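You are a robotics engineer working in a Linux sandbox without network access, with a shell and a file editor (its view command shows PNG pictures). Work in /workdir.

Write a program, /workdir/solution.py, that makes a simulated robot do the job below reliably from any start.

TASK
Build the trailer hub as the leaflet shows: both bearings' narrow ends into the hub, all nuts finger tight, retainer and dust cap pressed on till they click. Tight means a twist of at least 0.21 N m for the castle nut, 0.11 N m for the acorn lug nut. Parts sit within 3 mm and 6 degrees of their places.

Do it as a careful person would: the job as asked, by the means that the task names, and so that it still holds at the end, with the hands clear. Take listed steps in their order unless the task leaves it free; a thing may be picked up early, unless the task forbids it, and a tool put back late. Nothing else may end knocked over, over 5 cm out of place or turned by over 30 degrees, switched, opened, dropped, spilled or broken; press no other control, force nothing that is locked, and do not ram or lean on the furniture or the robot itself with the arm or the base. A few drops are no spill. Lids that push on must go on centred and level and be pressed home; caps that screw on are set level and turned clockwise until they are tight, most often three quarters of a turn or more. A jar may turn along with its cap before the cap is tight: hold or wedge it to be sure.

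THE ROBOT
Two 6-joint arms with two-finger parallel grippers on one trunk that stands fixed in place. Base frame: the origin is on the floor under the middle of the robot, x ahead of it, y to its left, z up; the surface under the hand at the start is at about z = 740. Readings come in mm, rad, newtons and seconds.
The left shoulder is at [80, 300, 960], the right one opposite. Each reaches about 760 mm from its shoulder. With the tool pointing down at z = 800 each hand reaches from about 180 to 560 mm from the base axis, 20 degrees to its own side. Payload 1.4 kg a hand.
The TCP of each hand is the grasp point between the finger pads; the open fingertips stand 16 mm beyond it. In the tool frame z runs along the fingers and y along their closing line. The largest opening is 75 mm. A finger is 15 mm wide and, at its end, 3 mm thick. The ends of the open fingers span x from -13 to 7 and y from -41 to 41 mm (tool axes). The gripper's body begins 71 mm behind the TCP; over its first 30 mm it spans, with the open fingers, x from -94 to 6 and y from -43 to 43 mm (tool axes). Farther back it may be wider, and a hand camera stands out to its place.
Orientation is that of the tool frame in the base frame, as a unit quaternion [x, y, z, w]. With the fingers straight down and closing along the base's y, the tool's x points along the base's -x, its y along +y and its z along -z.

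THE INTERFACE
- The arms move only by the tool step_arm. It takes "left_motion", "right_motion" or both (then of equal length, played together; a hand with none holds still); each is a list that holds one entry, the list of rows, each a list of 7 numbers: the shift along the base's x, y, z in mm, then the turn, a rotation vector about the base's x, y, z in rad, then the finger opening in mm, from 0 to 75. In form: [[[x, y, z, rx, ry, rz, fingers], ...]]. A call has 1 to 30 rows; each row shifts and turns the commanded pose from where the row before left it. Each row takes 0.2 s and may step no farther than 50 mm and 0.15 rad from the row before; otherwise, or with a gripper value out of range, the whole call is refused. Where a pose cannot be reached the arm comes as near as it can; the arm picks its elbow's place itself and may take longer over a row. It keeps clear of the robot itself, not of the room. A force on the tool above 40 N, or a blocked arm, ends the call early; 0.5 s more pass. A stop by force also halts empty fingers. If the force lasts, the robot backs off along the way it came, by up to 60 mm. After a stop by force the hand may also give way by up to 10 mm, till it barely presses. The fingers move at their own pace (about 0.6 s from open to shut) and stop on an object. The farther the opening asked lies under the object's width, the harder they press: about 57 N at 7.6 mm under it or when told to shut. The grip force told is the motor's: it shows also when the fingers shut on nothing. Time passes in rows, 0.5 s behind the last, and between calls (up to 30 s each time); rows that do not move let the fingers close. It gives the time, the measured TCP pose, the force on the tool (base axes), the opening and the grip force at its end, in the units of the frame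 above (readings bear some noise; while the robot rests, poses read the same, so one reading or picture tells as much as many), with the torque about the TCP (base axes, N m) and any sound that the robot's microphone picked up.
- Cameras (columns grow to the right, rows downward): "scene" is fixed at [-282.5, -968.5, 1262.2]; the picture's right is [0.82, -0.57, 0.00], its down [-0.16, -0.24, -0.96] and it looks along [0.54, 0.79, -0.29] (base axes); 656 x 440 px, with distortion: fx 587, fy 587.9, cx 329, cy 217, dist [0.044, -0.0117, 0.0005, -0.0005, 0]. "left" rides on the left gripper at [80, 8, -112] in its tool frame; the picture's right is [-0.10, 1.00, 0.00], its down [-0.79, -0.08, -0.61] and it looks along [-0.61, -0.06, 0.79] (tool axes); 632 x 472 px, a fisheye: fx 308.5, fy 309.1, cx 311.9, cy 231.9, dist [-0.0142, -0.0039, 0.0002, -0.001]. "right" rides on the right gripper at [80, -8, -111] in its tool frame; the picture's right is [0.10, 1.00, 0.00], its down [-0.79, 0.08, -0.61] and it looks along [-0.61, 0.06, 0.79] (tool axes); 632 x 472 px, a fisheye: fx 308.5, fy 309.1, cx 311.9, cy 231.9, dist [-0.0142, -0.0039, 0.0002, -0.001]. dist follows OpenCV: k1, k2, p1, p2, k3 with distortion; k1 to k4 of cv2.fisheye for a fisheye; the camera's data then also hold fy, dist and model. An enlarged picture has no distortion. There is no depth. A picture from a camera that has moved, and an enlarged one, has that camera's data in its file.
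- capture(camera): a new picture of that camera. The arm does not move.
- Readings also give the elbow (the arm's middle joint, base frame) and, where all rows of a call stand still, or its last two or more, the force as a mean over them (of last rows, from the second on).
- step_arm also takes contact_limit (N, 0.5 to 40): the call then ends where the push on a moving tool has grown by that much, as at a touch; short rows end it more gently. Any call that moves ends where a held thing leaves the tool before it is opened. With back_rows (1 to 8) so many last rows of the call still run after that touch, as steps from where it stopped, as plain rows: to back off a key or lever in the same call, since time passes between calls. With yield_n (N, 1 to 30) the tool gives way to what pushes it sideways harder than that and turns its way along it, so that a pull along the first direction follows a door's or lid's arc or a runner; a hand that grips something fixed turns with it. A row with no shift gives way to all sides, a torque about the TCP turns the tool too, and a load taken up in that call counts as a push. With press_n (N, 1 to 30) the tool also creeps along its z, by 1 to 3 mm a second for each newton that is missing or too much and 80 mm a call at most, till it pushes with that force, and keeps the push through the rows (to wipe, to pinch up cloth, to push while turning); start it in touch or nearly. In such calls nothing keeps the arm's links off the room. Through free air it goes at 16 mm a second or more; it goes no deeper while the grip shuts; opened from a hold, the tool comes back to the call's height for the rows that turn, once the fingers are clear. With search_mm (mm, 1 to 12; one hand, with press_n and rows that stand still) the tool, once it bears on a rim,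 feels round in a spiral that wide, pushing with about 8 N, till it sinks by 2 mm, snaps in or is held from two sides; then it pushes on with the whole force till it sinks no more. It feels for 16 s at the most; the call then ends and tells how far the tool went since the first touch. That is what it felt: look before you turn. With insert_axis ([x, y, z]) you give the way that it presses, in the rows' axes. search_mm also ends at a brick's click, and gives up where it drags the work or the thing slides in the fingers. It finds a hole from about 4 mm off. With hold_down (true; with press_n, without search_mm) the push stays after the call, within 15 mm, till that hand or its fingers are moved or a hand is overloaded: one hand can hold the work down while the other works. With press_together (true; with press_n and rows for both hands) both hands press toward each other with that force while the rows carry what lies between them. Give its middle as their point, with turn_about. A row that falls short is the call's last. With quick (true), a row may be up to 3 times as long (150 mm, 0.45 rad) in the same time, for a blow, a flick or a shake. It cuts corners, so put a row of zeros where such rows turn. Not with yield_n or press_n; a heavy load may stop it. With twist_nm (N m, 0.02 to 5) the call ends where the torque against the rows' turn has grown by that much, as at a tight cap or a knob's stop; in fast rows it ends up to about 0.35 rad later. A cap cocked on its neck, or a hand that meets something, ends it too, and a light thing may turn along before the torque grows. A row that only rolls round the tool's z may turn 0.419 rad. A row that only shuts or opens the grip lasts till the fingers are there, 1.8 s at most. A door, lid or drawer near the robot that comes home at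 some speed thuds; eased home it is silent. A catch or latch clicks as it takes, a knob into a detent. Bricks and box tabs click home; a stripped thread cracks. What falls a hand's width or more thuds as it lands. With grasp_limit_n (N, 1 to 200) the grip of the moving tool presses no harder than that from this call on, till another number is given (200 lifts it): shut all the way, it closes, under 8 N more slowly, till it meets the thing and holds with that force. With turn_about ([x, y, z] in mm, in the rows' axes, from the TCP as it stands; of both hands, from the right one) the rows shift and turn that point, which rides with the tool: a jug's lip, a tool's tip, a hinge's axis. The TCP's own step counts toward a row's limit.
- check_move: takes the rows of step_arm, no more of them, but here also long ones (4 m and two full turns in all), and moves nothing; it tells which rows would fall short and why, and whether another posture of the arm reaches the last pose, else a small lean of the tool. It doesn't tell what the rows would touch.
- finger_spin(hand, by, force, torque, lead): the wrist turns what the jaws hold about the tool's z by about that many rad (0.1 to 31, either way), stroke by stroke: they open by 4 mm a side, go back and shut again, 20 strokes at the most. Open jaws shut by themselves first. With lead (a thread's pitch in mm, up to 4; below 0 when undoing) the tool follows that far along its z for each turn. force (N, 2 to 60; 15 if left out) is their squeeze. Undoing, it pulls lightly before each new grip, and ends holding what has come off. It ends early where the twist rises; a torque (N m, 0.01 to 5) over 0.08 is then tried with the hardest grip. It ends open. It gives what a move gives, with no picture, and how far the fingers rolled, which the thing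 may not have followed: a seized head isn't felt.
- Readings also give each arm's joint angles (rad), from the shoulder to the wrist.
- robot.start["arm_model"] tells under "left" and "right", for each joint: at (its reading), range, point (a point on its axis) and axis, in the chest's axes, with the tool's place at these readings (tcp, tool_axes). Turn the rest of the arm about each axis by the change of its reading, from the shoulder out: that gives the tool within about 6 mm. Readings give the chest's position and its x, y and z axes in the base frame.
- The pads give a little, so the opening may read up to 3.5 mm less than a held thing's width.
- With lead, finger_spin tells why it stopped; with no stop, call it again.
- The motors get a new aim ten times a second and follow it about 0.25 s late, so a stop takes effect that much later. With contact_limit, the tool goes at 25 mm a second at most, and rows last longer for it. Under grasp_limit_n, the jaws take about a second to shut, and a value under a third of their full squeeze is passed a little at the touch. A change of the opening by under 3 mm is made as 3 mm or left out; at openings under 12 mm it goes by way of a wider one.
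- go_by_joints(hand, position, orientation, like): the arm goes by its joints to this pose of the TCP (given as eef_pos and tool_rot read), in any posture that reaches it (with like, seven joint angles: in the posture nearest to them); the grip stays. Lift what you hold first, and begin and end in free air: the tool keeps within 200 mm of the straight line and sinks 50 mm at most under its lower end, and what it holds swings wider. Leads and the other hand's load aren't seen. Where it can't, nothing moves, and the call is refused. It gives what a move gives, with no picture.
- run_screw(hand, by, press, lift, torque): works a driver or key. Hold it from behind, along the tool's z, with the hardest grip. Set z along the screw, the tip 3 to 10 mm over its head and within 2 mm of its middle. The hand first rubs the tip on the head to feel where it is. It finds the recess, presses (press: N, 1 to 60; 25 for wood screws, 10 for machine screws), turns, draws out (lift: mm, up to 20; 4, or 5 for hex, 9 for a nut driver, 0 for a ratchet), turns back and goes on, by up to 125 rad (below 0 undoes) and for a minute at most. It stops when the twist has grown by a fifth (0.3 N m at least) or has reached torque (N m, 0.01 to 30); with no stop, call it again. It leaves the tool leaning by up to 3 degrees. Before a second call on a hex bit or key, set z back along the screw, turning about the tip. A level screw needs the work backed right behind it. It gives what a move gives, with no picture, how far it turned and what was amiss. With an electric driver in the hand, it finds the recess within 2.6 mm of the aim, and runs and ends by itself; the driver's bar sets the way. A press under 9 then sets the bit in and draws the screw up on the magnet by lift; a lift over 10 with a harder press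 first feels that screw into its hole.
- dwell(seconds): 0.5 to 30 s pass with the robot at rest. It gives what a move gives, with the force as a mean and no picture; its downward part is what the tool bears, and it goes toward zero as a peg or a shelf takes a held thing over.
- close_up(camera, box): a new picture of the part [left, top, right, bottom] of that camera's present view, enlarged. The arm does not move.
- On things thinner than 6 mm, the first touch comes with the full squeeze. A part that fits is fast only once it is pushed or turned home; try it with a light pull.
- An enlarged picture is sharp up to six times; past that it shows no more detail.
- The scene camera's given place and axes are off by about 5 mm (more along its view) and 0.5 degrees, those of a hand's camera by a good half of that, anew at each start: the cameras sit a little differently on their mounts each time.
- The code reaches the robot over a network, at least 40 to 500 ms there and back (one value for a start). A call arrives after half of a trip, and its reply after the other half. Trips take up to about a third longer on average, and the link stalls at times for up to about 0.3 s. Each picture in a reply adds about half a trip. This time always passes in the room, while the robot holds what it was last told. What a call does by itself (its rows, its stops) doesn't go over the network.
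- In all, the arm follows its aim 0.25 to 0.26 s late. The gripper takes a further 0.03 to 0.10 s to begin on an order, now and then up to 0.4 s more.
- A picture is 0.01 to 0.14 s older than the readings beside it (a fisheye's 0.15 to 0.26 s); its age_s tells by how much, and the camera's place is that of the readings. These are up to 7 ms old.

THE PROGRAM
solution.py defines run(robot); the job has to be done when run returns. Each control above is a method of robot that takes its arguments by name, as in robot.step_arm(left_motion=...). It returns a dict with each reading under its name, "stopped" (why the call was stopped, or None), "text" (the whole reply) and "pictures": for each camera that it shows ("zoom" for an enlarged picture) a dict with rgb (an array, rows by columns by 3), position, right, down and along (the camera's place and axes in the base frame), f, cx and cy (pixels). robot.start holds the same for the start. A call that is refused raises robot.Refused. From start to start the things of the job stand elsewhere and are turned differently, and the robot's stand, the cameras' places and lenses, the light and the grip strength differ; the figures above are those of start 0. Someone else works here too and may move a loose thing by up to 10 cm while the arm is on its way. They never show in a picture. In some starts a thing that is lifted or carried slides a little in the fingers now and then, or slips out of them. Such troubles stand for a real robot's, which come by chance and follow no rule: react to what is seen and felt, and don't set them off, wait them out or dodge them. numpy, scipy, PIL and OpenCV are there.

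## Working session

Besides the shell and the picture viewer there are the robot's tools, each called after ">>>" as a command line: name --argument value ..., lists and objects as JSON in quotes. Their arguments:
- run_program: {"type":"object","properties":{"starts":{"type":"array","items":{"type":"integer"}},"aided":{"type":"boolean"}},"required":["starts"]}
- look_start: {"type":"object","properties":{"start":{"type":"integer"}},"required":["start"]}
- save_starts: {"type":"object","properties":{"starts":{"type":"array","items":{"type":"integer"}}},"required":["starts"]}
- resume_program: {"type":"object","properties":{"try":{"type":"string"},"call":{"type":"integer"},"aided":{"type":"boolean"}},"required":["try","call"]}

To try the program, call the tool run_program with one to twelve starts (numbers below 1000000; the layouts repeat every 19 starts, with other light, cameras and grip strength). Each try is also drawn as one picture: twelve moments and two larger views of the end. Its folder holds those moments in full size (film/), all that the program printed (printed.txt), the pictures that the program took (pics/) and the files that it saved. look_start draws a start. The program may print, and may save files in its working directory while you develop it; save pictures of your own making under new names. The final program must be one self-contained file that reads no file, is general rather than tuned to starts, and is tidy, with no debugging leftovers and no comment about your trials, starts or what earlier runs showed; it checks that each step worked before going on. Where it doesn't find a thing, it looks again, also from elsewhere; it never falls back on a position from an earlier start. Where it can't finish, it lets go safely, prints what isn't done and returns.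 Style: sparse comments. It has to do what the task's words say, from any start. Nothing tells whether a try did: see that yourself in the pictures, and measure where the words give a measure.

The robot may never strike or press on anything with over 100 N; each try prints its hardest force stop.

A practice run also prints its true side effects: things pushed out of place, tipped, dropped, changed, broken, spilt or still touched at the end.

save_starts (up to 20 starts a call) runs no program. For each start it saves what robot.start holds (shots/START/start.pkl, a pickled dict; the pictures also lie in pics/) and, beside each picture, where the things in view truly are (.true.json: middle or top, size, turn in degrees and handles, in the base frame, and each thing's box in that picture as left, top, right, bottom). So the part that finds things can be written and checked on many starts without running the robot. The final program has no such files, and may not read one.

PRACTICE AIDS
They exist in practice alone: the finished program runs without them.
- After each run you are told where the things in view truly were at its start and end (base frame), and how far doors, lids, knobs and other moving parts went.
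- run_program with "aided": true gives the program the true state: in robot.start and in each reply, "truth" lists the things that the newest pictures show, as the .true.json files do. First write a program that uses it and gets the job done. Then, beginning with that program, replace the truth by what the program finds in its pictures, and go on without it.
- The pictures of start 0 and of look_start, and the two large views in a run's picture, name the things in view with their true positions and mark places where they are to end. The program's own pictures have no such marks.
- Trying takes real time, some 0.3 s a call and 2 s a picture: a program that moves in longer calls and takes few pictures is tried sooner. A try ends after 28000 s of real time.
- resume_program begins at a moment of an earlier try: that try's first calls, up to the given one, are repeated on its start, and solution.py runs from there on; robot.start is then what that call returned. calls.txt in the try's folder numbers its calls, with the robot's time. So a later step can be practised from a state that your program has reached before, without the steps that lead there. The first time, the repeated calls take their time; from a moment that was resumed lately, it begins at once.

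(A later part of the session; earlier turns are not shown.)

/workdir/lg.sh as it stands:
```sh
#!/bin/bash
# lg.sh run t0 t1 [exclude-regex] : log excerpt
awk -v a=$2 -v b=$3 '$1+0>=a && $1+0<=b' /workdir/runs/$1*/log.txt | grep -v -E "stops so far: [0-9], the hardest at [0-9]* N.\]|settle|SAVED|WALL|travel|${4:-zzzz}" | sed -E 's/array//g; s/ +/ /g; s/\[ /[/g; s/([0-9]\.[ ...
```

```bash
cd /workdir; cat src/6b_survey*
```

```text
# ---------------------------------------------------------------- looking round

GRID = np.dstack(np.meshgrid(np.arange(170, 800, 2.0), np.arange(-420, 700, 2.0), [TABLE + 8], indexing="ij"))
LOOKOUTS = [(330, -260), (570, -240), (450, -120), (330, -20), (570, 60), (330, 230), (570, 400), (330, 500)]
PARTS = [seal, inner, outer, hub, washer, castle, retainer, cap] + 5 * [lug]


def plan_view(hand, picture):
    """The table as seen from straight above, and where the picture shows it past the fingers."""
    rgb, known = picture.sample(GRID, 2)
    ray = (GRID - picture.pose.p) @ picture.pose.R @ hand.mount.R.T
    return rgb, known & (ray[..., 0] > -0.53 * ray[..., 2])


def disc(size):
    return cv2.getStructuringElement(cv2.MORPH_ELLIPSE, (size, size))


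def grown(mask, size):
    return cv2.dilate(mask.astype(np.uint8), disc(size)) > 0


def shrunk(mask, size):
    return ~grown(~mask, size)


def opened(mask, size):
    return grown(shrunk(mask, size), size)


def blobs(mask, least):
    count, labels, stats, _ = cv2.connectedComponentsWithStats(mask.astype(np.uint8))
    return [labels == k for k in sorted(range(1, count), key=lambda k: -stats[k, 4]) if stats[k, 4] >= least]


def hull_of(cells):
    corners = cv2.convexHull(np.clip(cells, -5000, 5000).round().astype(np.int32)[:, ::-1])
    return cv2.fillConvexPoly(np.zeros(GRID.shape[:2], np.uint8), corners, 1) > 0


def cell_of(points):
    return (points - GRID[0, 0])[..., :2] / 2


def on_ray(eye, points, height):
    return eye + (points - eye) * ((height - eye[2]) / np.minimum(points[..., 2:] - eye[2], -1))


def shadow(solids, eye):
    """The cells of the plan view that solids cover as seen from eye."""
    mask = np.zeros(GRID.shape[:2], bool)
    for x, y, c, s, a, b, r, *heights in solids:
        rim = [(u + a * np.sign(u), v + b * np.sign(v)) for u, v in polygon(r + 0.01, 12, 0.1)]
        points = np.array([(x + c * u - s * v, y + s * u + c * v, z) for u, v in rim for z in heights])
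        mask |= hull_of(cell_of(on_ray(eye, points, TABLE + 8)))
    return mask


def hues(rgb):
    """How much redder than blue, and how much greener than either."""
    r, g, b = np.moveaxis(np.log(rgb + 8.0), -1, 0)
    return r - b, g - np.maximum(r, b)


def green_plate(rgb, known):
    """About where the stand's plate lies, going by its near edge."""
    green = opened(known & (hues(rgb)[1] > 0.08) & (GRID[..., 1] > -200) & (GRID[..., 0] < 680), 5)
    for blob in blobs(grown(green, 21), 900):
        x, y, _ = GRID[blob & green].T
        return np.array([x.min() + 60, (y.min() + y.max()) / 2, TABLE])


def share_in_view(picture, thing):
    uv = picture.project(thing.pose @ outline_of(thing.kind.shape, thing.pose, picture.pose.p)[0])
    return ((uv > 0) & (uv < picture.rgb.shape[1::-1])).all(1).mean()


def axes_at(tilts, count):
    return [about(2, 2 * np.pi * k / count) @ about(1, tilt * DEGREE) @ Z
            for tilt in tilts for k in range(count if tilt % 180 else 1)]


def ways_to_lie(kind, oddness):
    """The axes and spins of a part that lies plainly (0), leans on an edge (1) or has tumbled (2)."""
    if kind is lug:
        return [(axis, np.pi / 6 * (abs(axis[2]) < 0.9)) for axis in axes_at(([92], [0, 68, 114], [180, 45])[oddness], 24)]
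    tumbled = [] if kind is outer else [90] if kind in (seal, inner, washer) else [90, 180]
    axes = axes_at(([0], [14, 29], tumbled)[oddness], (1, 8, 16)[oddness])
    return [(axis, spin * DEGREE) for axis in axes for spin in ((0, 15, 30, 45) if kind is castle else (0,))]


def evidence(patch, shape, pose, others):
    """By how many mm a shape's edges that show in the patch outweigh those that do not."""
    points, tangents = outline_of(shape, pose, patch.pose.p, others)
    if len(points) < 12:
        return -99.0
    uv, normal, _ = patch.project(pose @ points, tangents @ pose.R.T)
    g = patch.profiles(uv, normal, np.arange(-2, 2.1, 0.5))
    peak = g[:, 2:-2].max(1)
    apart = (uv[:, None] - uv) * patch.grain
    crowd = np.exp(-(apart ** 2).sum(2) / 18 - (apart * normal[:, None]).sum(2) ** 2 / 0.7).sum(1) / 7.5
    return float(((edginess(peak) * (peak >= 0.97 * g.max(1)) - 0.33) / crowd * patch.covers(uv)).sum())


class Survey(Bench):
    def viewpoint(self, hand, point, distance, slant, heading):
        """The tool pose that shows a point from a distance, slant away from the vertical."""
        R = tool_axes(heading, slant - 13 * DEGREE)
        return Pose(point - distance * tool_axes(heading, slant)[:, 2] - R @ hand.mount.p, R)

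    def usable(self, hand, pose):
        q = inverse(hand.side, pose)
        return ease(q) > 0.03 and self.room(hand, q)[0] > 25

    def overlook(self, hand, point, distance=400, aside=0.0, slant=0):
        """Bring the camera over a point, about as asked, and take in the whole view."""
        self.make_way(hand)
        point = np.array([*point[:2], TABLE + 10])
        ahead = bearing_of(point - shoulder(hand.side))
        views = itertools.product(range(220, 700, 40), range(12, 64, 6), np.arange(-5, 6) * 0.3)
        for far, tilt, turned in sorted(views, key=lambda v: abs(v[0] - distance) / 5 + abs(v[1] - slant) + 18 * abs(v[2] - aside)):
            pose = self.viewpoint(hand, point, far, tilt * DEGREE, ahead + turned)
            if self.usable(hand, pose):
                hand.opening = 75.0
                self.travel(hand, pose)
                return hand.look()
        raise Trouble("no view of the table")

    def hand_for(self, point):
        return self.left if point[1] > -10 else self.right

    @staticmethod
    def screens(hand):
        """What hides a part of the view: the fingers and what they hold."""
        return [(fingers(hand.width), hand.pose)] + ([(hand.held.kind.shape, hand.part)] if hand.held else [])

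    @staticmethod
    def fix_camera(hand, pictures):
        """Find where the camera truly sits from the fingertips, which stay put while the table passes."""
        rgb = np.median([picture.rgb for picture in pictures], 0).astype(np.uint8)
        kind = Kind("fingers", fingers(75), 45, 10, grain=0.3)
        guesses = [Pose(unit(hand.mount.p) * depth) for depth in np.arange(-14, 14.1, 2)]
        pose, score = locate(Picture({**hand.lens, "rgb": rgb}, hand.mount), kind, guesses, 10, (5, 0.002), tries=5)
        log('camera', hand.name, pose.p, score)  #dev
        hand.mount = pose.inv @ hand.mount

    def sight_landmark(self, hand, read, picture, thing, reach):
        """Look for the stand or the board in a picture, and note how it lay to the tool."""
        tool, ray = picture.pose @ hand.mount.inv, unit(thing.centre - picture.pose.p)
        guesses = [thing.pose.shifted(0.75 * depth * ray).turned(about(2, a))
                   for depth in np.arange(-reach, reach + 1, 8) for a in ((0, -0.06, 0.06) if reach > 20 else (0,))]
        pose, score = locate(picture, thing.kind, guesses, reach, (8, 0.04), [(fingers(75), tool)])
        log('  seen', thing.kind.name, hand.name, pose and pose.p - thing.pose.p, score)  #dev
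        if score > 0.45:
            self.sightings.append((hand, read, thing, tool.inv @ pose))
            self.calibrate(hand)
        return score > 0.45

    def calibrate(self, hand):
        """Fit an arm's joint offsets to its sightings; the left arm's also fix the places of what it saw."""
        sightings = [sighting[1:] for sighting in self.sightings if sighting[0] is hand]
        loose = [thing for thing in (self.stand, self.board) if thing and hand is self.left]

        def place(x):
            for thing, (px, py, yaw) in zip(loose, x[6:].reshape(-1, 3)):
                thing.pose = Pose([px, py, TABLE], about(2, yaw))

        def misfit(x):
            place(x)
            parts = [x[:6] / 0.03, (x - start)[6:] / 100]
            for read, thing, seen in sightings:
                pose, middle = forward(hand.side, read + x[:6]) @ seen, thing.kind.middle * Z
                blur = np.linalg.norm(seen.p - hand.mount.p) / 200
                parts += [(pose @ middle - thing.centre) / blur, rotvec(pose.R @ thing.pose.R.T) / blur / 0.004]
            return np.concatenate(parts)

        start = np.concatenate([hand.offsets, *([*t.pose.p[:2], bearing_of(t.pose.R[:, 0])] for t in loose)])
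        fit = least_squares(misfit, start, loss="soft_l1", x_scale=[0.01] * 6 + [3, 3, 0.01] * len(loose))
        hand.offsets = fit.x[:6]
        place(fit.x)
        log('calibrate', hand.name, np.degrees(fit.x[:6]), fit.x[6:], 'rms', np.sqrt((fit.fun[len(start):].reshape(-1, 6) ** 2).mean(0)))  #dev

    def find_stand(self, hand):
        points = [self.stand.pose.p if self.stand else (480, 200), (440, 80), (470, 330), (560, 200), (370, 200)] * 3
        for _ in range(15):
            point = points.pop(0)
            plate = green_plate(*plan_view(hand, self.overlook(hand, point)))
            if plate is not None and np.linalg.norm(plate[:2] - point[:2]) > 70:
                points.insert(0, plate)
            elif plate is not None:
                if hand is self.left:
                    self.stand = Thing(stand, Pose(plate))
                if self.sight_landmark(hand, hand.read, hand.look((plate + 70 * Z, 165)), self.stand, 64):
                    return
        raise Trouble("cannot find the stand")

    def study_stand(self, hand, count):
        """Look at the stand from postures as unlike as can be."""
        chance, seen = self.random, [hand.q]
        for _ in range(count):
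            poses = (self.viewpoint(hand, self.stand.centre, chance.uniform(230, 330 if hand is self.left else 600),
                                    chance.uniform(18, 60) * DEGREE, chance.uniform(-1.8, 1.8)) for _ in range(300))
            poses = list(itertools.islice((pose for pose in poses if self.usable(hand, pose)), 20))
            with contextlib.suppress(Trouble):
                self.travel(hand, max(poses, default=hand.pose, key=lambda pose: min(
                    np.linalg.norm((inverse(hand.side, pose) - q) * [1, 2, 2, 1, 1, 0.4]) for q in seen)))
                picture = hand.look((self.stand.centre, 135))
                if self.sight_landmark(hand, hand.read, picture, self.stand, 32 if len(seen) < 3 else 16):
                    seen.append(hand.q)

    def get_bearings(self):
        """Find the stand, the board and the table's edges, and how the arms and their cameras truly sit."""
        views = []
        for point in LOOKOUTS:
            hand = self.hand_for(point)
            picture = self.overlook(hand, point)
            views.append((hand, hand.read, picture))
        for hand, count in ((self.left, 6), (self.right, 2)):
            self.fix_camera(hand, [picture for who, _, picture in views if who is hand])
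            self.find_stand(hand)
            self.study_stand(hand, count)
        lookouts = views[:]
        self.find_board(views)
        for (hand, read, picture), thing in itertools.product(lookouts, filter(None, (self.board, self.stand))):
            picture.pose = forward(hand.side, read + hand.offsets) @ hand.mount
            if share_in_view(picture, thing) > 0.6 and np.linalg.norm(thing.centre - picture.pose.p) < 560:
                self.sight_landmark(hand, read, picture, thing, 24)
        self.chart(*self.mosaic(views))

    def mosaic(self, views):
        """How much warmer in colour than the mat each cell is, by the steepest view of it, and which were seen."""
        warmth, steepest = np.zeros(GRID.shape[:2]), np.full(GRID.shape[:2], 0.45)
        for hand, read, picture in views:
            picture.pose = forward(hand.side, read + hand.offsets) @ hand.mount
            rgb, known = plan_view(hand, picture)
            steep = known * -unit(GRID - picture.pose.p)[..., 2]
            warm = hues(rgb)[0]
            warmth = np.where(steep > steepest, warm - np.percentile(warm[known], 15), warmth)
            steepest = np.maximum(steepest, steep)
        return warmth, steepest > 0.45

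    def find_board(self, views):
        wood = opened(self.mosaic(views)[0] > 0.62, 25)
        for blob in blobs(wood, 5000)[:1]:
            (x, y), _, yaw = cv2.minAreaRect(GRID[blob][:, :2].astype(np.float32))
            self.board = Thing(board, Pose([x, y, TABLE], about(2, ((yaw + 45) % 90 - 135) * DEGREE)))
            for hand in self.hands:
                for point in (self.board.centre, self.board.centre + 30 * X):
                    picture = self.overlook(hand, point, 440, self.random.uniform(-0.5, 0.5))
                    views.append((hand, hand.read, picture))
                    self.sight_landmark(hand, hand.read, picture, self.board, 32)

    def chart(self, warmth, known):
        """Mark out the mat and the leaflet, and see where the hub lies."""
        mat = opened(known & (warmth < 0.2), 9)
        self.mat = hull_of(np.argwhere(np.any(blobs(mat, 3000), 0)))
        overhead = np.array([400, 0, 1e5])
        grey = known & ~mat & ~shadow([s for t in (self.stand, self.board) if t for s in t.solids()], overhead)
        depth = cv2.distanceTransform((grey & self.mat).astype(np.uint8), cv2.DIST_L2, 5) * (GRID[..., 0] < 660)
        peaks = np.argwhere((depth == cv2.dilate(depth, disc(61))) & (depth > 15))
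        for i, j in sorted(peaks, key=lambda peak: peak[0] / 10 - depth[tuple(peak)])[:4]:
            if self.find_hub(GRID[i, j]):
                grey &= np.linalg.norm((GRID - self.things[-1].centre)[..., :2], axis=-1) > 100
                break
        self.unknown = []
        for blob in blobs(opened(grey & grown(self.mat, 41) & (GRID[..., 0] > 560) & (abs(GRID[..., 1] - 170) < 480), 31), 2000)[:1]:
            front = np.array([GRID[column.argmax(), j] for j, column in enumerate(blob.T) if column.any()])
            lines = [(about(2, a), front @ about(2, a)) for a in np.arange(-25, 26) * DEGREE]
            R, local = max(lines, key=lambda line: (line[1][:, 0] < np.percentile(line[1][:, 0], 10) + 6).sum())
            foot = local[local[:, 0] < np.percentile(local[:, 0], 10) + 14]
            x, y, half = np.median(foot[:, 0]) - 5, (foot[0, 1] + foot[-1, 1]) / 2, 445 - min(np.ptp(foot[:, 1]), 420) / 2
            self.unknown = [solid(R @ [x + 100 + 14 * k, y, TABLE], 0, 40 * k + 40, (100 - 14 * k, half), bearing_of(R[:, 0]))
                            for k in range(7)]
            log('leaflet', R @ [x + 100, y, 0], bearing_of(R[:, 0]) / DEGREE, half)  #dev

    def find_hub(self, point):
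        hand = self.hand_for(point)
        try:
            picture = self.overlook(hand, point)
        except Trouble:
            return False
        guesses = hub.spins(Pose([*point[:2], self.ground(point)]))
        pose, score = locate(picture, hub, guesses, 70, (8, 0.06), self.screens(hand))
        if score > 0.3:
            picture = hand.look((pose @ (45 * Z), 110))
            pose, score = locate(picture, hub, hub.spins(pose), 10, (6, 0.06), self.screens(hand))
        log('hub?', point, pose and pose.p, score)  #dev
        if score > 0.5:
            self.things.append(self.grounded(Thing(hub, pose), picture.pose.p))
        return score > 0.5

    def grounded(self, thing, eye):
        """Slide a thing along its line of sight till it rests on what is under it."""
        centre, axis = thing.centre, thing.pose.axis
        for level in (Z, -Z):
            if angle(axis, level) < (5 if self.uneven(centre, thing.kind.span) else 12) * DEGREE:
                thing.pose, axis = thing.pose.turned(swing(axis, level), centre), level
        downhill = unit(axis * [1, 1, 0]) * np.sign(axis[2])
        if thing.kind is lug:
            downhill *= -14 * (abs(axis[2]) > 0.15)
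        else:
            downhill *= 0.8 * thing.kind.radius * (abs(axis[2]) > 0.6)
        height = self.ground(centre + downhill) + thing.kind.rise(axis)
        if abs(height - centre[2]) < 16:
            thing.pose = thing.pose.shifted(on_ray(eye, centre, height) - centre)
        return thing

    def oddities(self, hand, picture, passed):
        """The cells in good view whose colour is not that of the mat, the board, the plate or a known thing."""
        rgb, known = plan_view(hand, picture)
        eye, (warmth, green) = picture.pose.p, hues(rgb)
        plate, wood = (shadow(t.solids()[:1] if t else [], eye) for t in (self.stand, self.board))
        hidden = shadow(self.stand.solids()[1:] + self.unknown + [s for t in self.things + self.mounted for s in t.solids()], eye)
        known &= shrunk(self.mat, 13) & ~grown(hidden, 7) & (unit(GRID - eye)[..., 2] < -0.62) & ~passed
        bare = known & ~plate & ~wood
        if bare.sum() < 200:
            return known & False
        warmth -= np.median(warmth[bare])
        plain = (((warmth < 0.16) & ~shrunk(plate | wood, 9)) | ((green > 0.03) & grown(plate, 9))
                 | ((warmth > 0.56) & (warmth < 1.2) & grown(wood, 9)))
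        rim = grown(plate | wood, 9) & ~shrunk(plate | wood, 9)
        return known & (opened(~plain, 5) | (opened(~plain, 3) & ~rim) | ((green > 0.08) & ~grown(plate, 9)))

    def identify(self, hand, picture, spot, kinds, floor=None):
        """The part, of some kinds, that a picture shows near a spot of the plan view, and the evidence for it."""
        eye, floor, fits = picture.pose.p, floor or self.ground(spot), [(0.0, None)]
        others = self.screens(hand) + [(t.kind.shape, t.pose) for t in [self.stand, *self.mounted, *self.things]
                                       if t.kind.height > 40 and np.linalg.norm(t.centre - spot) < 260]
        patches = {gain: [Patch(picture, spot, 52, grain, gain) for grain in (0.7, 0.3)] for gain in {k.gain for k in kinds}}

        def attempt(kind, guesses, reach, count, doubt):
            coarse, fine = patches[kind.gain]
            hits = [hit for guess in guesses for hit in search(coarse, kind.shape, guess, reach, others[:1])]
            for _, prior in sorted(hits, key=lambda hit: -hit[0])[:count]:
                pose = refine(coarse, kind.shape, prior, prior, (3, 0.1), others, (4, 3, 2, 2))
                pose = refine(fine, kind.shape, pose, prior, (3, 0.1), others, (4, 3, 2))
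                fits.append((evidence(fine, kind.shape, pose, others) - doubt, Thing(kind, pose)))
                self.debug.append((round(fits[-1][0]), kind.name, oddness))  #dev
            return max(fits, key=lambda fit: fit[0])

        for oddness, enough in enumerate((70, 45, 35)):
            for kind in kinds:
                guesses = [kind.posed(on_ray(eye, spot, floor + kind.rise(axis) - 4 * (oddness == 1)), axis, spin)
                           for axis, spin in ways_to_lie(kind, oddness)]
                weight, thing = attempt(kind, guesses, 20, 6 if kind is lug else 3, 6 * (oddness > 0))
            if weight > enough and (oddness or not self.uneven(thing.centre, thing.kind.span)):
                break
        if thing and thing.kind is lug:
            heading = bearing_of(thing.pose.axis)
            guesses = [lug.posed(thing.centre, about(2, heading + a) @ [1, 0, -0.04], spin)
                       for a in (-0.15, 0, 0.15, 3, 3.14, 3.3) for spin in (np.pi / 6, 0)]
            weight, thing = attempt(lug, guesses, 8, 8, 0)
        if thing: trace(thing.kind.name, patches[thing.kind.gain][1], [(thing.kind.shape, thing.pose, others)], weight)  #dev
        return weight, thing

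    def lacking(self, known=None):
        """The kinds of part that are not among some things, or all that are known; a bearing may lie either way up."""
        count = collections.Counter(inner if kind is outer else kind for kind in PARTS)
        count.subtract(inner if t.kind is outer else t.kind for t in (self.things + self.mounted if known is None else known))
        return [kind for kind in dict.fromkeys(PARTS) if count[inner if kind is outer else kind] > 0]

    def take_fix(self, hand, picture):
        """Make the hand's reckoning agree with the nearest landmark in a whole view."""
        for thing in sorted(filter(None, (self.board, self.hub or self.stand)), key=lambda t: np.linalg.norm(t.centre - picture.pose.p)):
            if share_in_view(picture, thing) > 0.55:
                pose, score = locate(picture, thing.kind, [thing.pose], 24, (5, 0.015), self.screens(hand), tries=2)
                if score > 0.5:
                    hand.register(pose @ (thing.kind.middle * Z), thing.centre)
                    log('  fix', thing.kind.name, pose @ (thing.kind.middle * Z) - thing.centre, score)  #dev
                    picture.pose = hand.eye
                    return

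    def scan(self, hand, picture):
        """Name whatever unknown things a whole view shows."""
        self.take_fix(hand, picture)
        passed, kinds = np.zeros(GRID.shape[:2], bool), [kind for kind in self.lacking(self.mounted) if kind is not hub]
        for _ in range(14):
            found = blobs(shrunk(grown(self.oddities(hand, picture, passed), 9), 9), 40)
            if not found or not self.lacking():
                return
            cells = GRID[found[0]]
            far = cells[np.linalg.norm(cells - cells.mean(0), axis=1).argmax()]
            spot = cells[np.linalg.norm(cells - far, axis=1) < 68].mean(0)
            weight, thing = self.identify(hand, hand.look((spot, 60)), spot, kinds)
            sure = thing and weight > (55 if thing.kind not in self.lacking() else 30 if thing.kind is lug else 45)
            if sure:
                thing.evidence = weight
                self.note(self.grounded(thing, picture.pose.p))
            passed |= np.linalg.norm(GRID - spot, axis=-1) < (8 if sure else 26)

    def note(self, thing):
        """Keep a thing in mind, unless there is better evidence for its spot; it may have been moved there."""
        log('found', thing.kind.name, thing.centre, 'tilt', angle(thing.pose.axis, Z) / DEGREE, thing.evidence)  #dev
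        rivals = [t for t in self.things if np.linalg.norm(thing.centre - t.centre) < 0.35 * (thing.kind.width + t.kind.width)]
        if all(thing.evidence > t.evidence for t in rivals):
            single = thing.kind not in (inner, outer, lug)
            self.things = [t for t in self.things if t not in rivals and not (single and t.kind is thing.kind)] + [thing]

    def survey(self, first=()):
        """Look over the table, from ever other sides, till every part is accounted for."""
        chance = self.random
        views = [(point, 330, aside, 0) for point in first for aside in (0, -0.9, 0.9)] + [(point, 400, 0, 0) for point in LOOKOUTS]
        for _ in range(2):
            views += [(self.stand.centre + [30, 0, 0], 320, aside, 30) for aside in (-1.5, 1.5, 0)]
            views += [(point + chance.uniform(-60, 60, 2), 350, chance.uniform(-1.2, 1.2), 25) for point in np.array(LOOKOUTS)]
        for point, distance, aside, slant in views:
            if not self.lacking():
                break
            hand = self.hand_for(point)
            with contextlib.suppress(Trouble):
                if hub in self.lacking():
                    self.find_hub(np.array([*point[:2], TABLE]))
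                self.scan(hand, self.overlook(hand, point, distance, aside, slant))
```

```bash
cd /workdir; cat src/3_pictures* src/2_shapes*; cat dev/x18.py; cat dev/lg.sh
```

```text
# ---------------------------------------------------------------- pictures

class Picture:
    """A picture with its camera at pose (x right, y down, z along the view)."""

    def __init__(self, data, pose):
        self.rgb, self.pose = np.ascontiguousarray(data["rgb"]), pose
        self.f = np.array([data["f"], data.get("fy", data["f"])])
        self.centre = np.array([data["cx"], data["cy"]])
        self.dist = data["dist"] if data.get("model") == "fisheye" else None

    def project(self, points):
        v = self.pose.inv @ points
        if self.dist is None:
            return self.centre + self.f * v[..., :2] / np.maximum(v[..., 2:], 1e-3)
        r = np.hypot(v[..., 0], v[..., 1]) + 1e-9
        t = np.arctan2(r, v[..., 2])
        k = self.dist
        t = np.where(t < 1.05, t * (1 + t * t * (k[0] + t * t * (k[1] + t * t * (k[2] + t * t * k[3])))), 9)
        return self.centre + self.f * v[..., :2] * (t / r)[..., None]

    def sample(self, points, grain):
        """The colours at an array of points about grain mm apart, and where they are known."""
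        uv = self.project(points).astype(np.float32)
        shrink = grain * self.f[0] / np.linalg.norm(points[len(points) // 2, points.shape[1] // 2] - self.pose.p)
        rgb = cv2.GaussianBlur(self.rgb, (0, 0), 0.45 * shrink) if shrink > 1.3 else self.rgb
        known = ((uv > 1) & (uv < np.array(rgb.shape[1::-1]) - 2)).all(-1)
        return cv2.remap(rgb, uv, None, cv2.INTER_LINEAR, borderMode=cv2.BORDER_REPLICATE), known


class Patch:
    """The part of a picture round a point, seen squarely, at grain mm a pixel."""

    def __init__(self, picture, point, half, grain, gain=1.0):
        eye = picture.pose.p
        self.pose = Pose(eye, swing(picture.pose.axis, point - eye) @ picture.pose.R)
        distance = np.linalg.norm(point - eye)
        self.grain, self.f, self.half = grain, distance / grain, int(half / grain)
        u, v = np.meshgrid(*2 * [np.arange(-self.half, self.half + 1) * grain])
        self.rgb, self.known = picture.sample(self.pose @ np.dstack([u, v, 0 * u + distance]), grain)
        tone = cv2.GaussianBlur(np.log(self.rgb.astype(np.float32) + 20), (0, 0), 0.8)
        gx, gy = (cv2.Sobel(tone, -1, i, 1 - i, scale=1 / 8) for i in (1, 0))
        self.tensor = np.dstack([(a * b).sum(2) for a, b in ((gx, gx), (gx, gy), (gy, gy))])
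        self.tensor *= self.known[..., None] * np.float32(gain ** 2)

    def project(self, points, tangents):
        v, t = self.pose.inv @ points, tangents @ self.pose.R
        xy = v[:, :2] / v[:, 2:]
        along = unit(t[:, :2] - xy * t[:, 2:])
        return self.half + self.f * xy, np.c_[-along[:, 1], along[:, 0]], v

    def covers(self, uv):
        i = np.clip(uv.round().astype(int), 0, 2 * self.half)
        return self.known[i[:, 1], i[:, 0]] & (abs(uv - self.half).max(1) < self.half - 1)

    @staticmethod
    def across(tensor, nx, ny):
        xx, xy, yy = np.moveaxis(tensor, -1, 0)
        energy = xx * nx * nx + 2 * xy * nx * ny + yy * ny * ny
        return np.sqrt(np.maximum(energy - 4 * (xx + yy - energy), 0))

    def profiles(self, uv, normal, offsets):
        at = (uv[:, None] + normal[:, None] * offsets[:, None]).astype(np.float32)
        return self.across(cv2.remap(self.tensor, at, None, cv2.INTER_LINEAR), normal[:, :1], normal[:, 1:])

    def responses(self):
        if not hasattr(self, "maps"):
            t = np.arange(12) * np.pi / 12
            self.maps = np.array([cv2.GaussianBlur(edginess(self.across(self.tensor, np.cos(a), np.sin(a)), 0.05),
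                                                   (0, 0), 0.8) for a in t], np.float32)
        return self.maps


def edginess(strength, half=0.03):
    return strength ** 2 / (strength ** 2 + half ** 2)


def search(patch, shape, pose, reach, others=(), count=1, samples=150):
    """Slide a shape across the patch by up to reach mm; gives the best (score, pose) pairs."""
    points, tangents = outline_of(shape, pose, patch.pose.p, others)
    if len(points) < 12:
        return []
    pick = np.linspace(0, len(points) - 1, min(samples, len(points))).astype(int)
    uv, normal, _ = patch.project(pose @ points[pick], tangents[pick] @ pose.R.T)
    n = max(1, int(reach / patch.grain))
    bins = np.round(np.arctan2(normal[:, 1], normal[:, 0]) / np.pi * 12).astype(int) % 12
    maps, total = patch.responses(), np.zeros((2 * n + 1, 2 * n + 1), np.float32)
    for (u, v), b in zip(uv.round().astype(int).tolist(), bins):
        u0, v0 = max(0, n - u), max(0, n - v)
        part = maps[b, max(0, v - n):max(0, v + n + 1), max(0, u - n):max(0, u + n + 1)]
        total[v0:v0 + part.shape[0], u0:u0 + part.shape[1]] += part
    peaks = np.argwhere(total == cv2.dilate(total, np.ones((5, 5))))
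    peaks = peaks[np.argsort(-total[tuple(peaks.T)])[:count]]
    scale = (patch.pose.inv @ pose.p)[2] / patch.f
    return [(total[v, u] / len(pick), pose.shifted(patch.pose.R @ [u - n, v - n, 0] * scale)) for v, u in peaks]


def refine(patch, shape, pose, prior, slack, others=(), reaches=(5, 4, 3, 2, 2)):
    """Pull a shape's edges onto those of the patch, held to prior within slack (mm, rad)."""
    stiff = np.repeat(1 / np.array(slack, float) ** 2, 3)
    points, tangents = outline_of(shape, pose, patch.pose.p, others)
    if len(points) < 12:
        return pose
    for reach in reaches:
        uv, normal, v = patch.project(pose @ points, tangents @ pose.R.T)
        offsets = np.arange(-reach - 1, reach + 1.1, 0.5)
        g = patch.profiles(uv, normal, offsets)
        left, mid, right = g[:, :-2], g[:, 1:-1], g[:, 2:]
        shift = offsets[1:-1] + 0.25 * (left - right) / np.minimum(left - 2 * mid + right, -1e-9)
        worth = edginess(mid) * ((mid > left) & (mid >= right))
        shift = np.where(worth > 0, shift, 99)
        push = patch.f / v[:, 2:] * np.c_[normal, -(normal * v[:, :2]).sum(1) / v[:, 2]] @ patch.pose.R.T
        J = np.c_[push, np.cross(points @ pose.R.T, push)]
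        off = np.r_[pose.p - prior.p, rotvec(pose.R @ prior.R.T)]
        step = np.zeros(6)
        for width in (0.7 * reach, 0.5 * reach, 0.4 * reach):
            w = worth * np.exp(-0.5 * ((shift - (J @ step)[:, None]) / width) ** 2)
            w /= (w.sum(1, keepdims=True) + 0.15) * (2 * width) ** 2
            step = np.linalg.solve(J.T * w.sum(1) @ J + np.diag(stiff), J.T @ (w * shift).sum(1) - stiff * off)
        pose = Pose(pose.p + step[:3], turn(step[3:]) @ pose.R)
    return pose


def match(patch, shape, pose, others=()):
    """The share of a shape's visible edges that lie on edges of the patch, and their number."""
    points, tangents = outline_of(shape, pose, patch.pose.p, others)
    uv, normal, _ = patch.project(pose @ points, tangents @ pose.R.T)
    inside = patch.covers(uv)
    if inside.sum() < 12:
        return 0.0, 0
    g = patch.profiles(uv[inside], normal[inside], np.arange(-2, 2.1, 0.5))
    peak = g[:, 2:-2].max(1)
    return float((edginess(peak) * (peak >= g.max(1) * 0.97)).mean()), int(inside.sum())


def locate(picture, kind, guesses, reach, slack, others=(), tries=3):
    """The pose near one of the guesses at which a kind of thing best fits the picture, and how well."""
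    middle = kind.middle * Z
    coarse = Patch(picture, guesses[0] @ middle, kind.span + reach + 4, 2.4 * kind.grain, kind.gain)
    hits = [(score, pose, guess) for guess in guesses
            for score, pose in search(coarse, kind.shape, guess, reach, others, count=2)]
    best, fine = (None, 0.0), None
    for _, pose, guess in sorted(hits, key=lambda hit: -hit[0])[:tries]:
        prior = Pose(pose.p, guess.R)
        pose = refine(coarse, kind.shape, pose, prior, slack, others, (4, 3, 2, 2))
        if fine is None or np.linalg.norm(pose.p - anchor) > 4:
            fine, anchor = Patch(picture, pose @ middle, kind.span + 8, kind.grain, kind.gain), pose.p
        pose = refine(fine, kind.shape, pose, prior, slack, others, (4, 3, 2))
        score = match(fine, kind.shape, pose, others)[0]
        if score > best[1]:
            best = pose, score
            shown = fine  #dev
    if best[0] is not None: trace(kind.name, shown, [(kind.shape, best[0], others)], best[1])  #dev
    return best


# ---------------------------------------------------------------- shapes

class Lathe:
    """A surface of revolution; the profile (r, z) runs with the solid on its left."""

    def __init__(self, profile, at=(0, 0), faint=(), step=2.0, solid=True):
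        self.at, self.solid = np.array([*at, 0.0]), solid
        profile = np.array(profile, float)
        self.a, self.b = profile[:-1], profile[1:]
        along = unit(self.b - self.a)
        self.normal = np.c_[along[:, 1], -along[:, 0]]
        closed = np.allclose(profile[0], profile[-1])
        rings = []
        for i, (r, z) in enumerate(profile[:-1] if closed else profile):
            if r > 0:
                before = self.normal[i - 1 if i or closed else 0]
                after = self.normal[min(i, len(along) - 1)]
                count = int(np.clip(2 * np.pi * r / step, 12, 90))
                for t in np.arange(count) * 2 * np.pi / count:
                    rings.append([r, z, np.cos(t), np.sin(t), *before, *after, i not in faint])
        self.rings = np.array(rings)
        walls = [(i, (k + 0.5) / n) for i, length in enumerate(np.linalg.norm(self.b - self.a, axis=1))
                 for n in [int(round(length / step))] for k in range(n) if abs(self.normal[i, 0]) > 0.2]
        self.wall = np.array([[*(self.a[i] + s * (self.b[i] - self.a[i])), *self.normal[i]]
                              for i, s in walls]).reshape(-1, 4)

    def edges(self, eye):
        eye = eye - self.at
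        r, z, c, s, r1, z1, r2, z2, sharp = self.rings.T
        out, up = eye[0] * c + eye[1] * s - r, eye[2] - z
        front1, front2 = r1 * out + z1 * up > 0, r2 * out + z2 * up > 0
        keep = (front1 != front2) | ((sharp > 0) & front1)
        points, tangents = [np.c_[r * c, r * s, z][keep]], [np.c_[-s, c, 0 * s][keep]]
        r, z, nr, nz = self.wall.T
        cos = (r - nz / nr * (eye[2] - z)) / (np.hypot(*eye[:2]) + 1e-9)
        keep = (abs(cos) < 0.97) & (nr > 0)
        for sign in (1, -1):
            t = np.arctan2(eye[1], eye[0]) + sign * np.arccos(cos[keep])
            c, s = np.cos(t), np.sin(t)
            points.append(np.c_[(r[keep] + 0.01) * c, (r[keep] + 0.01) * s, z[keep]])
            tangents.append(np.c_[-nz[keep] * c, -nz[keep] * s, nr[keep]])
        return np.vstack(points) + self.at, np.vstack(tangents)

    def hides(self, points, eye):
        if not self.solid:
            return np.zeros(len(points), bool)
        p, d = (points - self.at)[:, None], unit(eye - points)[:, None]
        nr, nz = self.normal.T
        level = abs(nr) < 1e-6
        gap = (self.normal * self.a).sum(1) - nz * p[..., 2]
        rate = nz * d[..., 2]
        qa = nr ** 2 * (d[..., :2] ** 2).sum(-1) - rate ** 2
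        qb = nr ** 2 * (p[..., :2] * d[..., :2]).sum(-1) + gap * rate
        qc = nr ** 2 * (p[..., :2] ** 2).sum(-1) - gap ** 2
        root = qb ** 2 - qa * qc
        hidden = np.zeros(len(points), bool)
        span = self.b - self.a
        with np.errstate(all="ignore"):
            for sign in (1, -1):
                t = np.where(level, gap / rate, (sign * np.sqrt(root) - qb) / qa)
                r = np.hypot(p[..., 0] + t * d[..., 0], p[..., 1] + t * d[..., 1]) - self.a[:, 0]
                z = p[..., 2] + t * d[..., 2] - self.a[:, 1]
                s = (r * span[:, 0] + z * span[:, 1]) / (span ** 2).sum(1)
                hidden |= ((t > 0.4) & (s >= 0) & (s <= 1) & (abs(r * nr + z * nz) < 0.05)).any(1)
        return hidden


class Block:
    """A convex solid given by its corners."""

    def __init__(self, corners, step=2.0, solid=True, drawn=True):
        corners = np.array(corners, float)
        hull = ConvexHull(corners)
        self.corners, self.solid = corners, solid
        self.planes = np.unique(hull.equations.round(5), axis=0)
        samples = []
        for i, face in enumerate(hull.simplices if drawn else []):
            for k, j in enumerate(hull.neighbors[i]):
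                n1, n2 = hull.equations[i, :3], hull.equations[j, :3]
                if j > i and n1 @ n2 < 0.999:
                    a, b = corners[np.delete(face, k)]
                    n = int(np.linalg.norm(b - a) / step)
                    samples += [[*(a + (m + 0.5) / n * (b - a)), *unit(b - a), *n1, *n2] for m in range(n)]
        self.samples = np.array(samples).reshape(-1, 4, 3)

    def edges(self, eye):
        p, tangent, n1, n2 = self.samples.transpose(1, 0, 2)
        keep = (((eye - p) * n1).sum(1) > 0) | (((eye - p) * n2).sum(1) > 0)
        return p[keep], tangent[keep]

    def hides(self, points, eye, margin=-0.05):
        if not self.solid:
            return np.zeros(len(points), bool)
        height = points @ self.planes[:, :3].T + self.planes[:, 3] - margin
        rate = (eye - points) @ self.planes[:, :3].T + 1e-9
        t = -height / rate
        return np.where(rate < 0, t, 0).max(1).clip(0) < np.where(rate > 0, t, 1).min(1).clip(None, 1)


class Squashed:
    def __init__(self, piece, scale):
        self.piece, self.scale = piece, np.array(scale)

    def edges(self, eye):
        points, tangents = self.piece.edges(eye / self.scale)
        return points * self.scale, unit(tangents * self.scale)

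    def hides(self, points, eye):
        return self.piece.hides(points / self.scale, eye / self.scale)


def prism(outline, z0, z1, at=(0, 0), **kw):
    return Block([(x + at[0], y + at[1], z) for x, y in outline for z in (z0, z1)], **kw)


def polygon(radius, n, phase=0.0):
    return [(radius * np.cos(t), radius * np.sin(t)) for t in phase + np.arange(n) * 2 * np.pi / n]


def rectangle(a, b):
    return [(a, b), (-a, b), (-a, -b), (a, -b)]


def outline_of(shape, pose, eye, others=()):
    """The edge points and tangents of a shape that can be seen from eye, in the shape's frame."""
    local = pose.inv @ eye
    points, tangents = map(np.vstack, zip(*(piece.edges(local) for piece in shape)))
    for pieces, where in [(shape, pose), *others]:
        into, seen_from = where.inv @ pose, where.inv @ eye
        for piece in pieces:
            keep = ~piece.hides(into @ points, seen_from)
            points, tangents = points[keep], tangents[keep]
    return points, tangents


SEAL = [Lathe([(20.2, 0), (25, 0), (25.05, 9.5), (22, 9.8), (20.3, 9.7), (19.3, 8.6), (19.3, 0.9), (20.2, 0)], faint=(5, 6))]
BEARING = [Lathe([(13.87, 0), (21.35, 0), (21.35, 2.1), (19.5, 2.1), (17.5, 13), (17.9, 13), (17.9, 14.6), (13.87, 14.6),
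                  (12.85, 13.55), (12.85, 0.95), (13.87, 0)], faint=(3, 4, 5))]
WASHER = [Lathe([(9.9, 0), (18.5, 0), (18.55, 2.5), (18.1, 2.9), (9.9, 2.9), (9.9, 0)], faint=(2,))]
RETAINER = [Lathe([(17.5, 0), (19.85, 0), (19.85, 14), (19.42, 14.6), (9.9, 14.6), (9.9, 12.8), (17.5, 12.8), (17.5, 0)],
                  faint=(2, 5, 6))]
CAP = [Lathe([(23, 0), (24.6, 0), (24.5, 4), (27.4, 4), (27.5, 5.6), (24.5, 5.2), (24.7, 29.7), (23.6, 33.4),
              (12, 35.7), (0, 36)], faint=(2, 3, 6))]
CASTLE = [Block([(x, y, z) for radius, z in ((16.55, 0), (16.55, 11.4), (16, 12.4)) for x, y in polygon(radius, 6)], step=1.2),
          prism(polygon(11.4, 6), 12.3, 12.4, step=1.2, solid=False),
          *(Block([turn((k + 0.5) * np.pi / 3 * Z) @ [x, y, z] for x in (11.3, 13.65) for y in (-3.85, 3.85)
                   for z in (12.4, 16.2)], step=3.7) for k in range(6))]
LUG = [Lathe([(6.7, 6), (6.7, 0.9), (7.55, 0), (10, 0), (10.5, 0.5), (10.4, 6.2), (6.7, 6)], faint=(0, 4), step=1.5),
       prism(polygon(11.05, 6), 6.6, 27.5, step=1.2),
       Lathe([(9.35, 27.6), (8.95, 29.8), (7.75, 31.8), (5.5, 33.4), (2.9, 34.4), (0, 34.7)], faint=(1, 2, 3, 4), step=1.5)]
STUDS = np.array([(x, y, 70.5) for x, y in polygon(57.15, 5)])
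HUB = [Lathe([(14.6, 0), (29, 0), (29, 44.2), (72, 44.2), (72, 52.3), (28.9, 52.3), (28.9, 60.8), (28.9, 75),
              (25, 74.9), (25, 68.5), (22, 68.5), (22, 60.2), (14.6, 60.2), (14.6, 0)], faint=(0, 2, 5), step=2.5),
       *(Lathe([(6.1, 52.4), (6.1, 69.5), (5.1, 70.5), (0, 70.5)], at=stud[:2], faint=(1, 2)) for stud in STUDS)]
STAND = [prism(rectangle(60, 75), 9.9, 10, step=4), prism(rectangle(60, 75), 0, 9.9, drawn=False),
         prism(rectangle(22, 22), 10, 46, drawn=False), prism(rectangle(38.35, 38.35), 48.2, 48.4, step=4),
         Lathe([(23.1, 52), (23.1, 57.2), (19.1, 57.4), (19.1, 67.8), (12.35, 68), (12.35, 130.9), (9.35, 130.9),
                (9.35, 148.3), (8.5, 149.3), (0, 149.3)], faint=(0, 7)),
         *(Lathe([(5.1, 14.6), (0, 14.6)], at=xy, step=3) for xy in rectangle(49.3, 64.3))]
PEGS = [(x, 85) for x in range(-100, 101, 50)]
BOARD = [prism(rectangle(130, 120), 9.9, 10, step=6), prism(rectangle(130, 120), 0, 9.9, drawn=False),
         *(Lathe([(5.6, 10), (5.6, 18), (0, 18)], at=xy, step=1.5) for xy in PEGS)]


def fingers(opening):
    tip = [(x, y, 16) for x in (-3.5, 7.3) for y in (-0.1, 2.87)]
    root = [(x, y, -4) for x in (-23, 7.3) for y in (0.2, 6.35)]
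    rest = [(x, y, -70) for x in (-79, 7.3) for y in (1.5, 20)]
    return [Block([(x, side * (opening / 2 + y), z) for x, y, z in corners], step=0.8, drawn=drawn)
            for side in (1, -1) for corners, drawn in ((tip + root, True), (root + rest, False))]


from aid import *
import devtools, traceback, time, os
class Abort(Exception): pass
def wall():
    open('tick','w').close(); return os.stat('tick').st_mtime
class Timed(Counter):
    def __getattr__(s,k):
        f=Counter.__getattr__(s,k)
        def g(**kw):
            if wall()-T0[0]>WALL*60: raise Abort('wall')
            return f(**kw)
        return g
class Dev(Job):
    troubles=0
    def checkpoint(self,name):
        if name=='trouble':
            self.troubles+=1; name='trouble%d'%self.troubles
        try: save(self,name)
        except Exception as e: log('nosave',repr(e))
        log('WALL',int(wall()-T0[0]))
        if self.troubles>=LIMIT or len(self.mounted)>=UPTO: raise Abort(name)
LIMIT,UPTO,WALL,T0=8,10,95,[0]
def run(robot):
    T0[0]=wall(); job=Dev(Timed(robot))
    try:
        try: job.build(); print('DONE troubles',job.troubles,'cpu',int(time.process_time()))
        except MISHAPS as t: print('Stopped',t,len(job.mounted)); log(traceback.format_exc())
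        job.leave()
    except Exception as e:
        log(traceback.format_exc()); print('END',repr(e),len(job.mounted),'troubles',job.troubles,'min',int((wall()-T0[0])/60))cat: dev/lg.sh: No such file or directory
```

```bash
cd /workdir; cat lg.sh; ls runs | tail -14; grep -h TROUBLE runs/050_69/log.txt | cut -c1-220
```

```text
#!/bin/bash
# lg.sh run t0 t1 [exclude-regex] : log excerpt
awk -v a=$2 -v b=$3 '$1+0>=a && $1+0<=b' /workdir/runs/$1*/log.txt | grep -v -E "stops so far: [0-9], the hardest at [0-9]* N.\]|settle|SAVED|WALL|travel|${4:-zzzz}" | sed -E 's/array//g; s/ +/ /g; s/\[ /[/g; s/([0-9]\.[0-9])[0-9]/\1/g; s/the commanded pose is now the measured one//; s/toolx.*//' | cut -c1-${W:-150}
049_start48
049_start49
050_start57
050_start58
050_start60
050_start63
050_start64
050_start66
050_start69
050_start71
050_start72
050_start73
050_start74
050_start75grep: runs/050_69/log.txt: No such file or directory
```

```bash
cd /workdir; grep -h TROUBLE runs/050_start69/log.txt | cut -c1-200; ./lg.sh 050_start69 380 560 | head -70
```

```text
 413.4 TROUBLE grease seal 0 Trouble('stopped in row 3 (left hand): the held thing left the tool; the commanded pose is now the measured one') ['fit', 'bring_on', 'align', 'line', 'follow', 'send']
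 476.1 TROUBLE inner bearing 0 Trouble('the inner bearing sits askew') ['fit', 'judge']
 525.2 TROUBLE inner bearing 1 Trouble('the inner bearing sits askew') ['fit', 'judge']
 582.5 TROUBLE inner bearing 2 Trouble('the inner bearing sits askew') ['fit', 'judge']
 632.6 TROUBLE inner bearing 3 Trouble('the inner bearing sits askew') ['fit', 'judge']
 686.7 TROUBLE inner bearing 4 Trouble('the inner bearing sits askew') ['fit', 'judge']
 736.1 TROUBLE inner bearing 5 Trouble('the inner bearing sits askew') ['fit', 'judge']
 790.1 TROUBLE inner bearing 6 Trouble('the inner bearing sits askew') ['fit', 'judge']
    import traceback; log('TROUBLE', step.kind.name, self.setbacks, repr(trouble), [f.name for f in traceback.extract_tb(again.__traceback__)][1:]); self.checkpoint('trouble')  #dev
 384.1 hub? [544.2 452.2 740. ] [515.8 453.3 741.0] 0.8
 387.1 fix stand [-1.6 0.7 -3.4] 0.6
 387.1 STEP 0 grease seal
 393.7 see grease seal (([-4.7, -7.8, 6.4]), 1.0) 0.7
 395.4 see grease seal (([-0.1 , 1.1, 0.6]), 0.6) 0.7
 399.9 close in 0.6 [-0.3 0.2 -1.4]
 400.6 gripping, miss [0.6 0.0 1.3]
 404.0 lifted grease seal w 34.3 1.6
 404.0 feel grease seal [-0.5 -0.9 -2.8] [0.8 0.6 0.2] 0.7 w 34.3
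 408.8 feel grease seal [0.1 0.0 -0.1] [-0.3 0.2 -0.0] 0.7 w 34.3
 408.8 stand [-0.1 -2.3 -0.8]
 408.8 align [-5.6 0.9 5.9] 0.9
 408.8 cmp grease seal rel [-4.7 1.4 163.0] true [495.0, 202.0, 898.0] tilt 1 hub [([521.0, 452.0, 777.0], -180.0)] 
 411.3 feel grease seal [-2.5 -0.5 3.6] [3.7 -6.1 0.9] 0.8 w 47.2
 411.3 stand [0.8 -3.8 0.8]
 411.3 align [-0.7 2.1 -7.1] 7.1
 411.3 cmp grease seal rel [-1.2 1.6 149.9 ] true [501.0, 201.0, 888.0] tilt 7 hub [([521.0, 452.0, 777.0], -180.0)] 
 413.4 ! ['stopped in row 3 (left hand): the held thing left the tool; ']
 413.4 TROUBLE grease seal 0 Trouble('stopped in row 3 (left hand): the held thing left the tool; ') ['fit', 'bring_on', 'align', 'line', 'follow', 's
 417.1 stand [-2.1 -3.0 1.1]
 417.1 inspect grease seal height 59.0 seat 57.4 [-1.5 -0.5 59.6] tilt 3.9 0.9
 417.1 stand [-2.0 -3.0 0.8]
 417.1 inspect grease seal height 59.0 seat 57.4 [-1.4 -0.6 59.7] tilt 3.0 0.8
 417.1 STEP 1 inner bearing
 425.8 see inner bearing (([5.6, -7.1, 0.3]), 27.7) 0.6
 427.6 see inner bearing (([0.4, -0.2, 1.0]), 27.7) 0.7
 433.6 close in 1.1 [0.3 2.1 -2.1]
 437.7 close in 0.7 [-0.0 0.9 -1.7]
 438.5 gripping, miss [1.1 -1.8 2.2]
 441.6 lifted inner bearing w 41.4 52.6
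 441.6 feel inner bearing [-0.3 0.4 -1.0] [0.3 0.4 -0.0] 0.8 w 41.4
 447.9 feel inner bearing [1.4 0.0 -0.1] [-0.0 0.5 0.0] 0.7 w 40.7
 447.9 stand [0.8 0.6 -0.1]
 447.9 align [-1.5 -0.6 4.6] 1.2
 447.9 cmp inner bearing rel [-1.1 -0.4 164.2] true [498.0, 199.0, 902.0] tilt 1 hub [([521.0, 452.0, 777.0], -180.0)] 
 452.4 feel inner bearing [-0.0 0.0 0.1] [-0.0 -0.0 0.0] 0.7 w 40.7
 452.4 stand [1.1 0.2 1.1]
 452.4 align [-1.0 0.2 -2.2] 0.6
 452.4 cmp inner bearing rel [-1.0 -0.1 157.3] true [499.0, 200.0, 896.0] tilt 1 hub [([521.0, 452.0, 777.0], -180.0)] 
 455.8 feel inner bearing [0.1 -0.0 -0.1] [-0.0 0.0 0.0] 0.7 w 40.7
 455.8 stand [1.4 0.4 1.1]
 455.8 align [2.4 -0.2 1.5] 0.6
 455.8 cmp inner bearing rel [2.0 -0.3 161.1] true [502.0, 200.0, 899.0] tilt 1 hub [([521.0, 452.0, 777.0], -180.0)] 
 457.5 sink [-0.3 -0.7 138.4] [2.5 0. 0.3]
 458.5 sink [-0.3 0.6 133.8] [0.1 -0.8 -0.2]
 459.2 feel inner bearing [-0.0 -0.0 0.1] [0.2 -0.0 -0.0] 0.6 w 40.7
 459.2 stand [1.5 0.6 0.2]
 459.2 align [-1.0 0.7 0.4] 0.4
 459.2 cmp inner bearing rel [-0.4 0.5 141.6] true [499.0, 201.0, 880.0] tilt 1 hub [([521.0, 452.0, 777.0], -180.0)] 
 461.6 feel inner bearing [0.0 0.0 0.0] [-0.2 0.0 0.0] 0.6 w 40.7
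 461.6 stand [1.6 0.6 -0.0]
 461.6 align [-0.0 0.4 -0.0] 0.6
 461.6 cmp inner bearing rel [0.5 0.2 141.1] true [500.0, 200.0, 879.0] tilt 1 hub [([521.0, 452.0, 777.0], -180.0)] 
 464.2 feel inner bearing [-0.0 -0.0 0.0] [0.1 -0.5 -0.0] 0.5 w 40.7
 464.2 stand [1.1 0.2 0.4]
 464.2 entered [0.6 0.1 123.9] height 124.2 tilt 0.2
 464.2 cmp inner bearing rel [0.5 0.0 131.2] true [500.0, 200.0, 870.0] tilt 0 hub [([521.0, 452.0, 777.0], -180.0)] 
 466.0 sink [1.1 -0.9 109.5] [1. -0.1 1.6]
 467.4 sink [0.8 -0.8 93.9] [0.6 0.2 0.4]
 468.8 sink [1.2 -1.0 80. ] [0. 0.3 -0.2]
 473.3 stand [0.6 -0.3 1.3]
 473.3 inspect inner bearing height 76.3 seat 67.8 [1. 0.0 75.3 ] tilt 2.8 0.6
 476.1 stand [2.7 0.3 0.2]
 476.1 inspect inner bearing height 76.5 seat 67.8 [0.6 -0.2 75.8] tilt 3.0 0.6
 476.1 TROUBLE inner bearing 0 Trouble('the inner bearing sits askew') ['fit', 'judge']
 482.5 see inner bearing (([-1.2 , -2.4, -0.4]), 2.6) 0.6
 484.2 see inner bearing (([1.8, 2.2, 0.2]), 2.5) 0.7
 487.9 close in -1.4 [-0.0 0.0 0.8]
 488.7 gripping, miss [0.0 -0.0 -0.8]
 497.3 lifted inner bearing w 40.7 53.0
```

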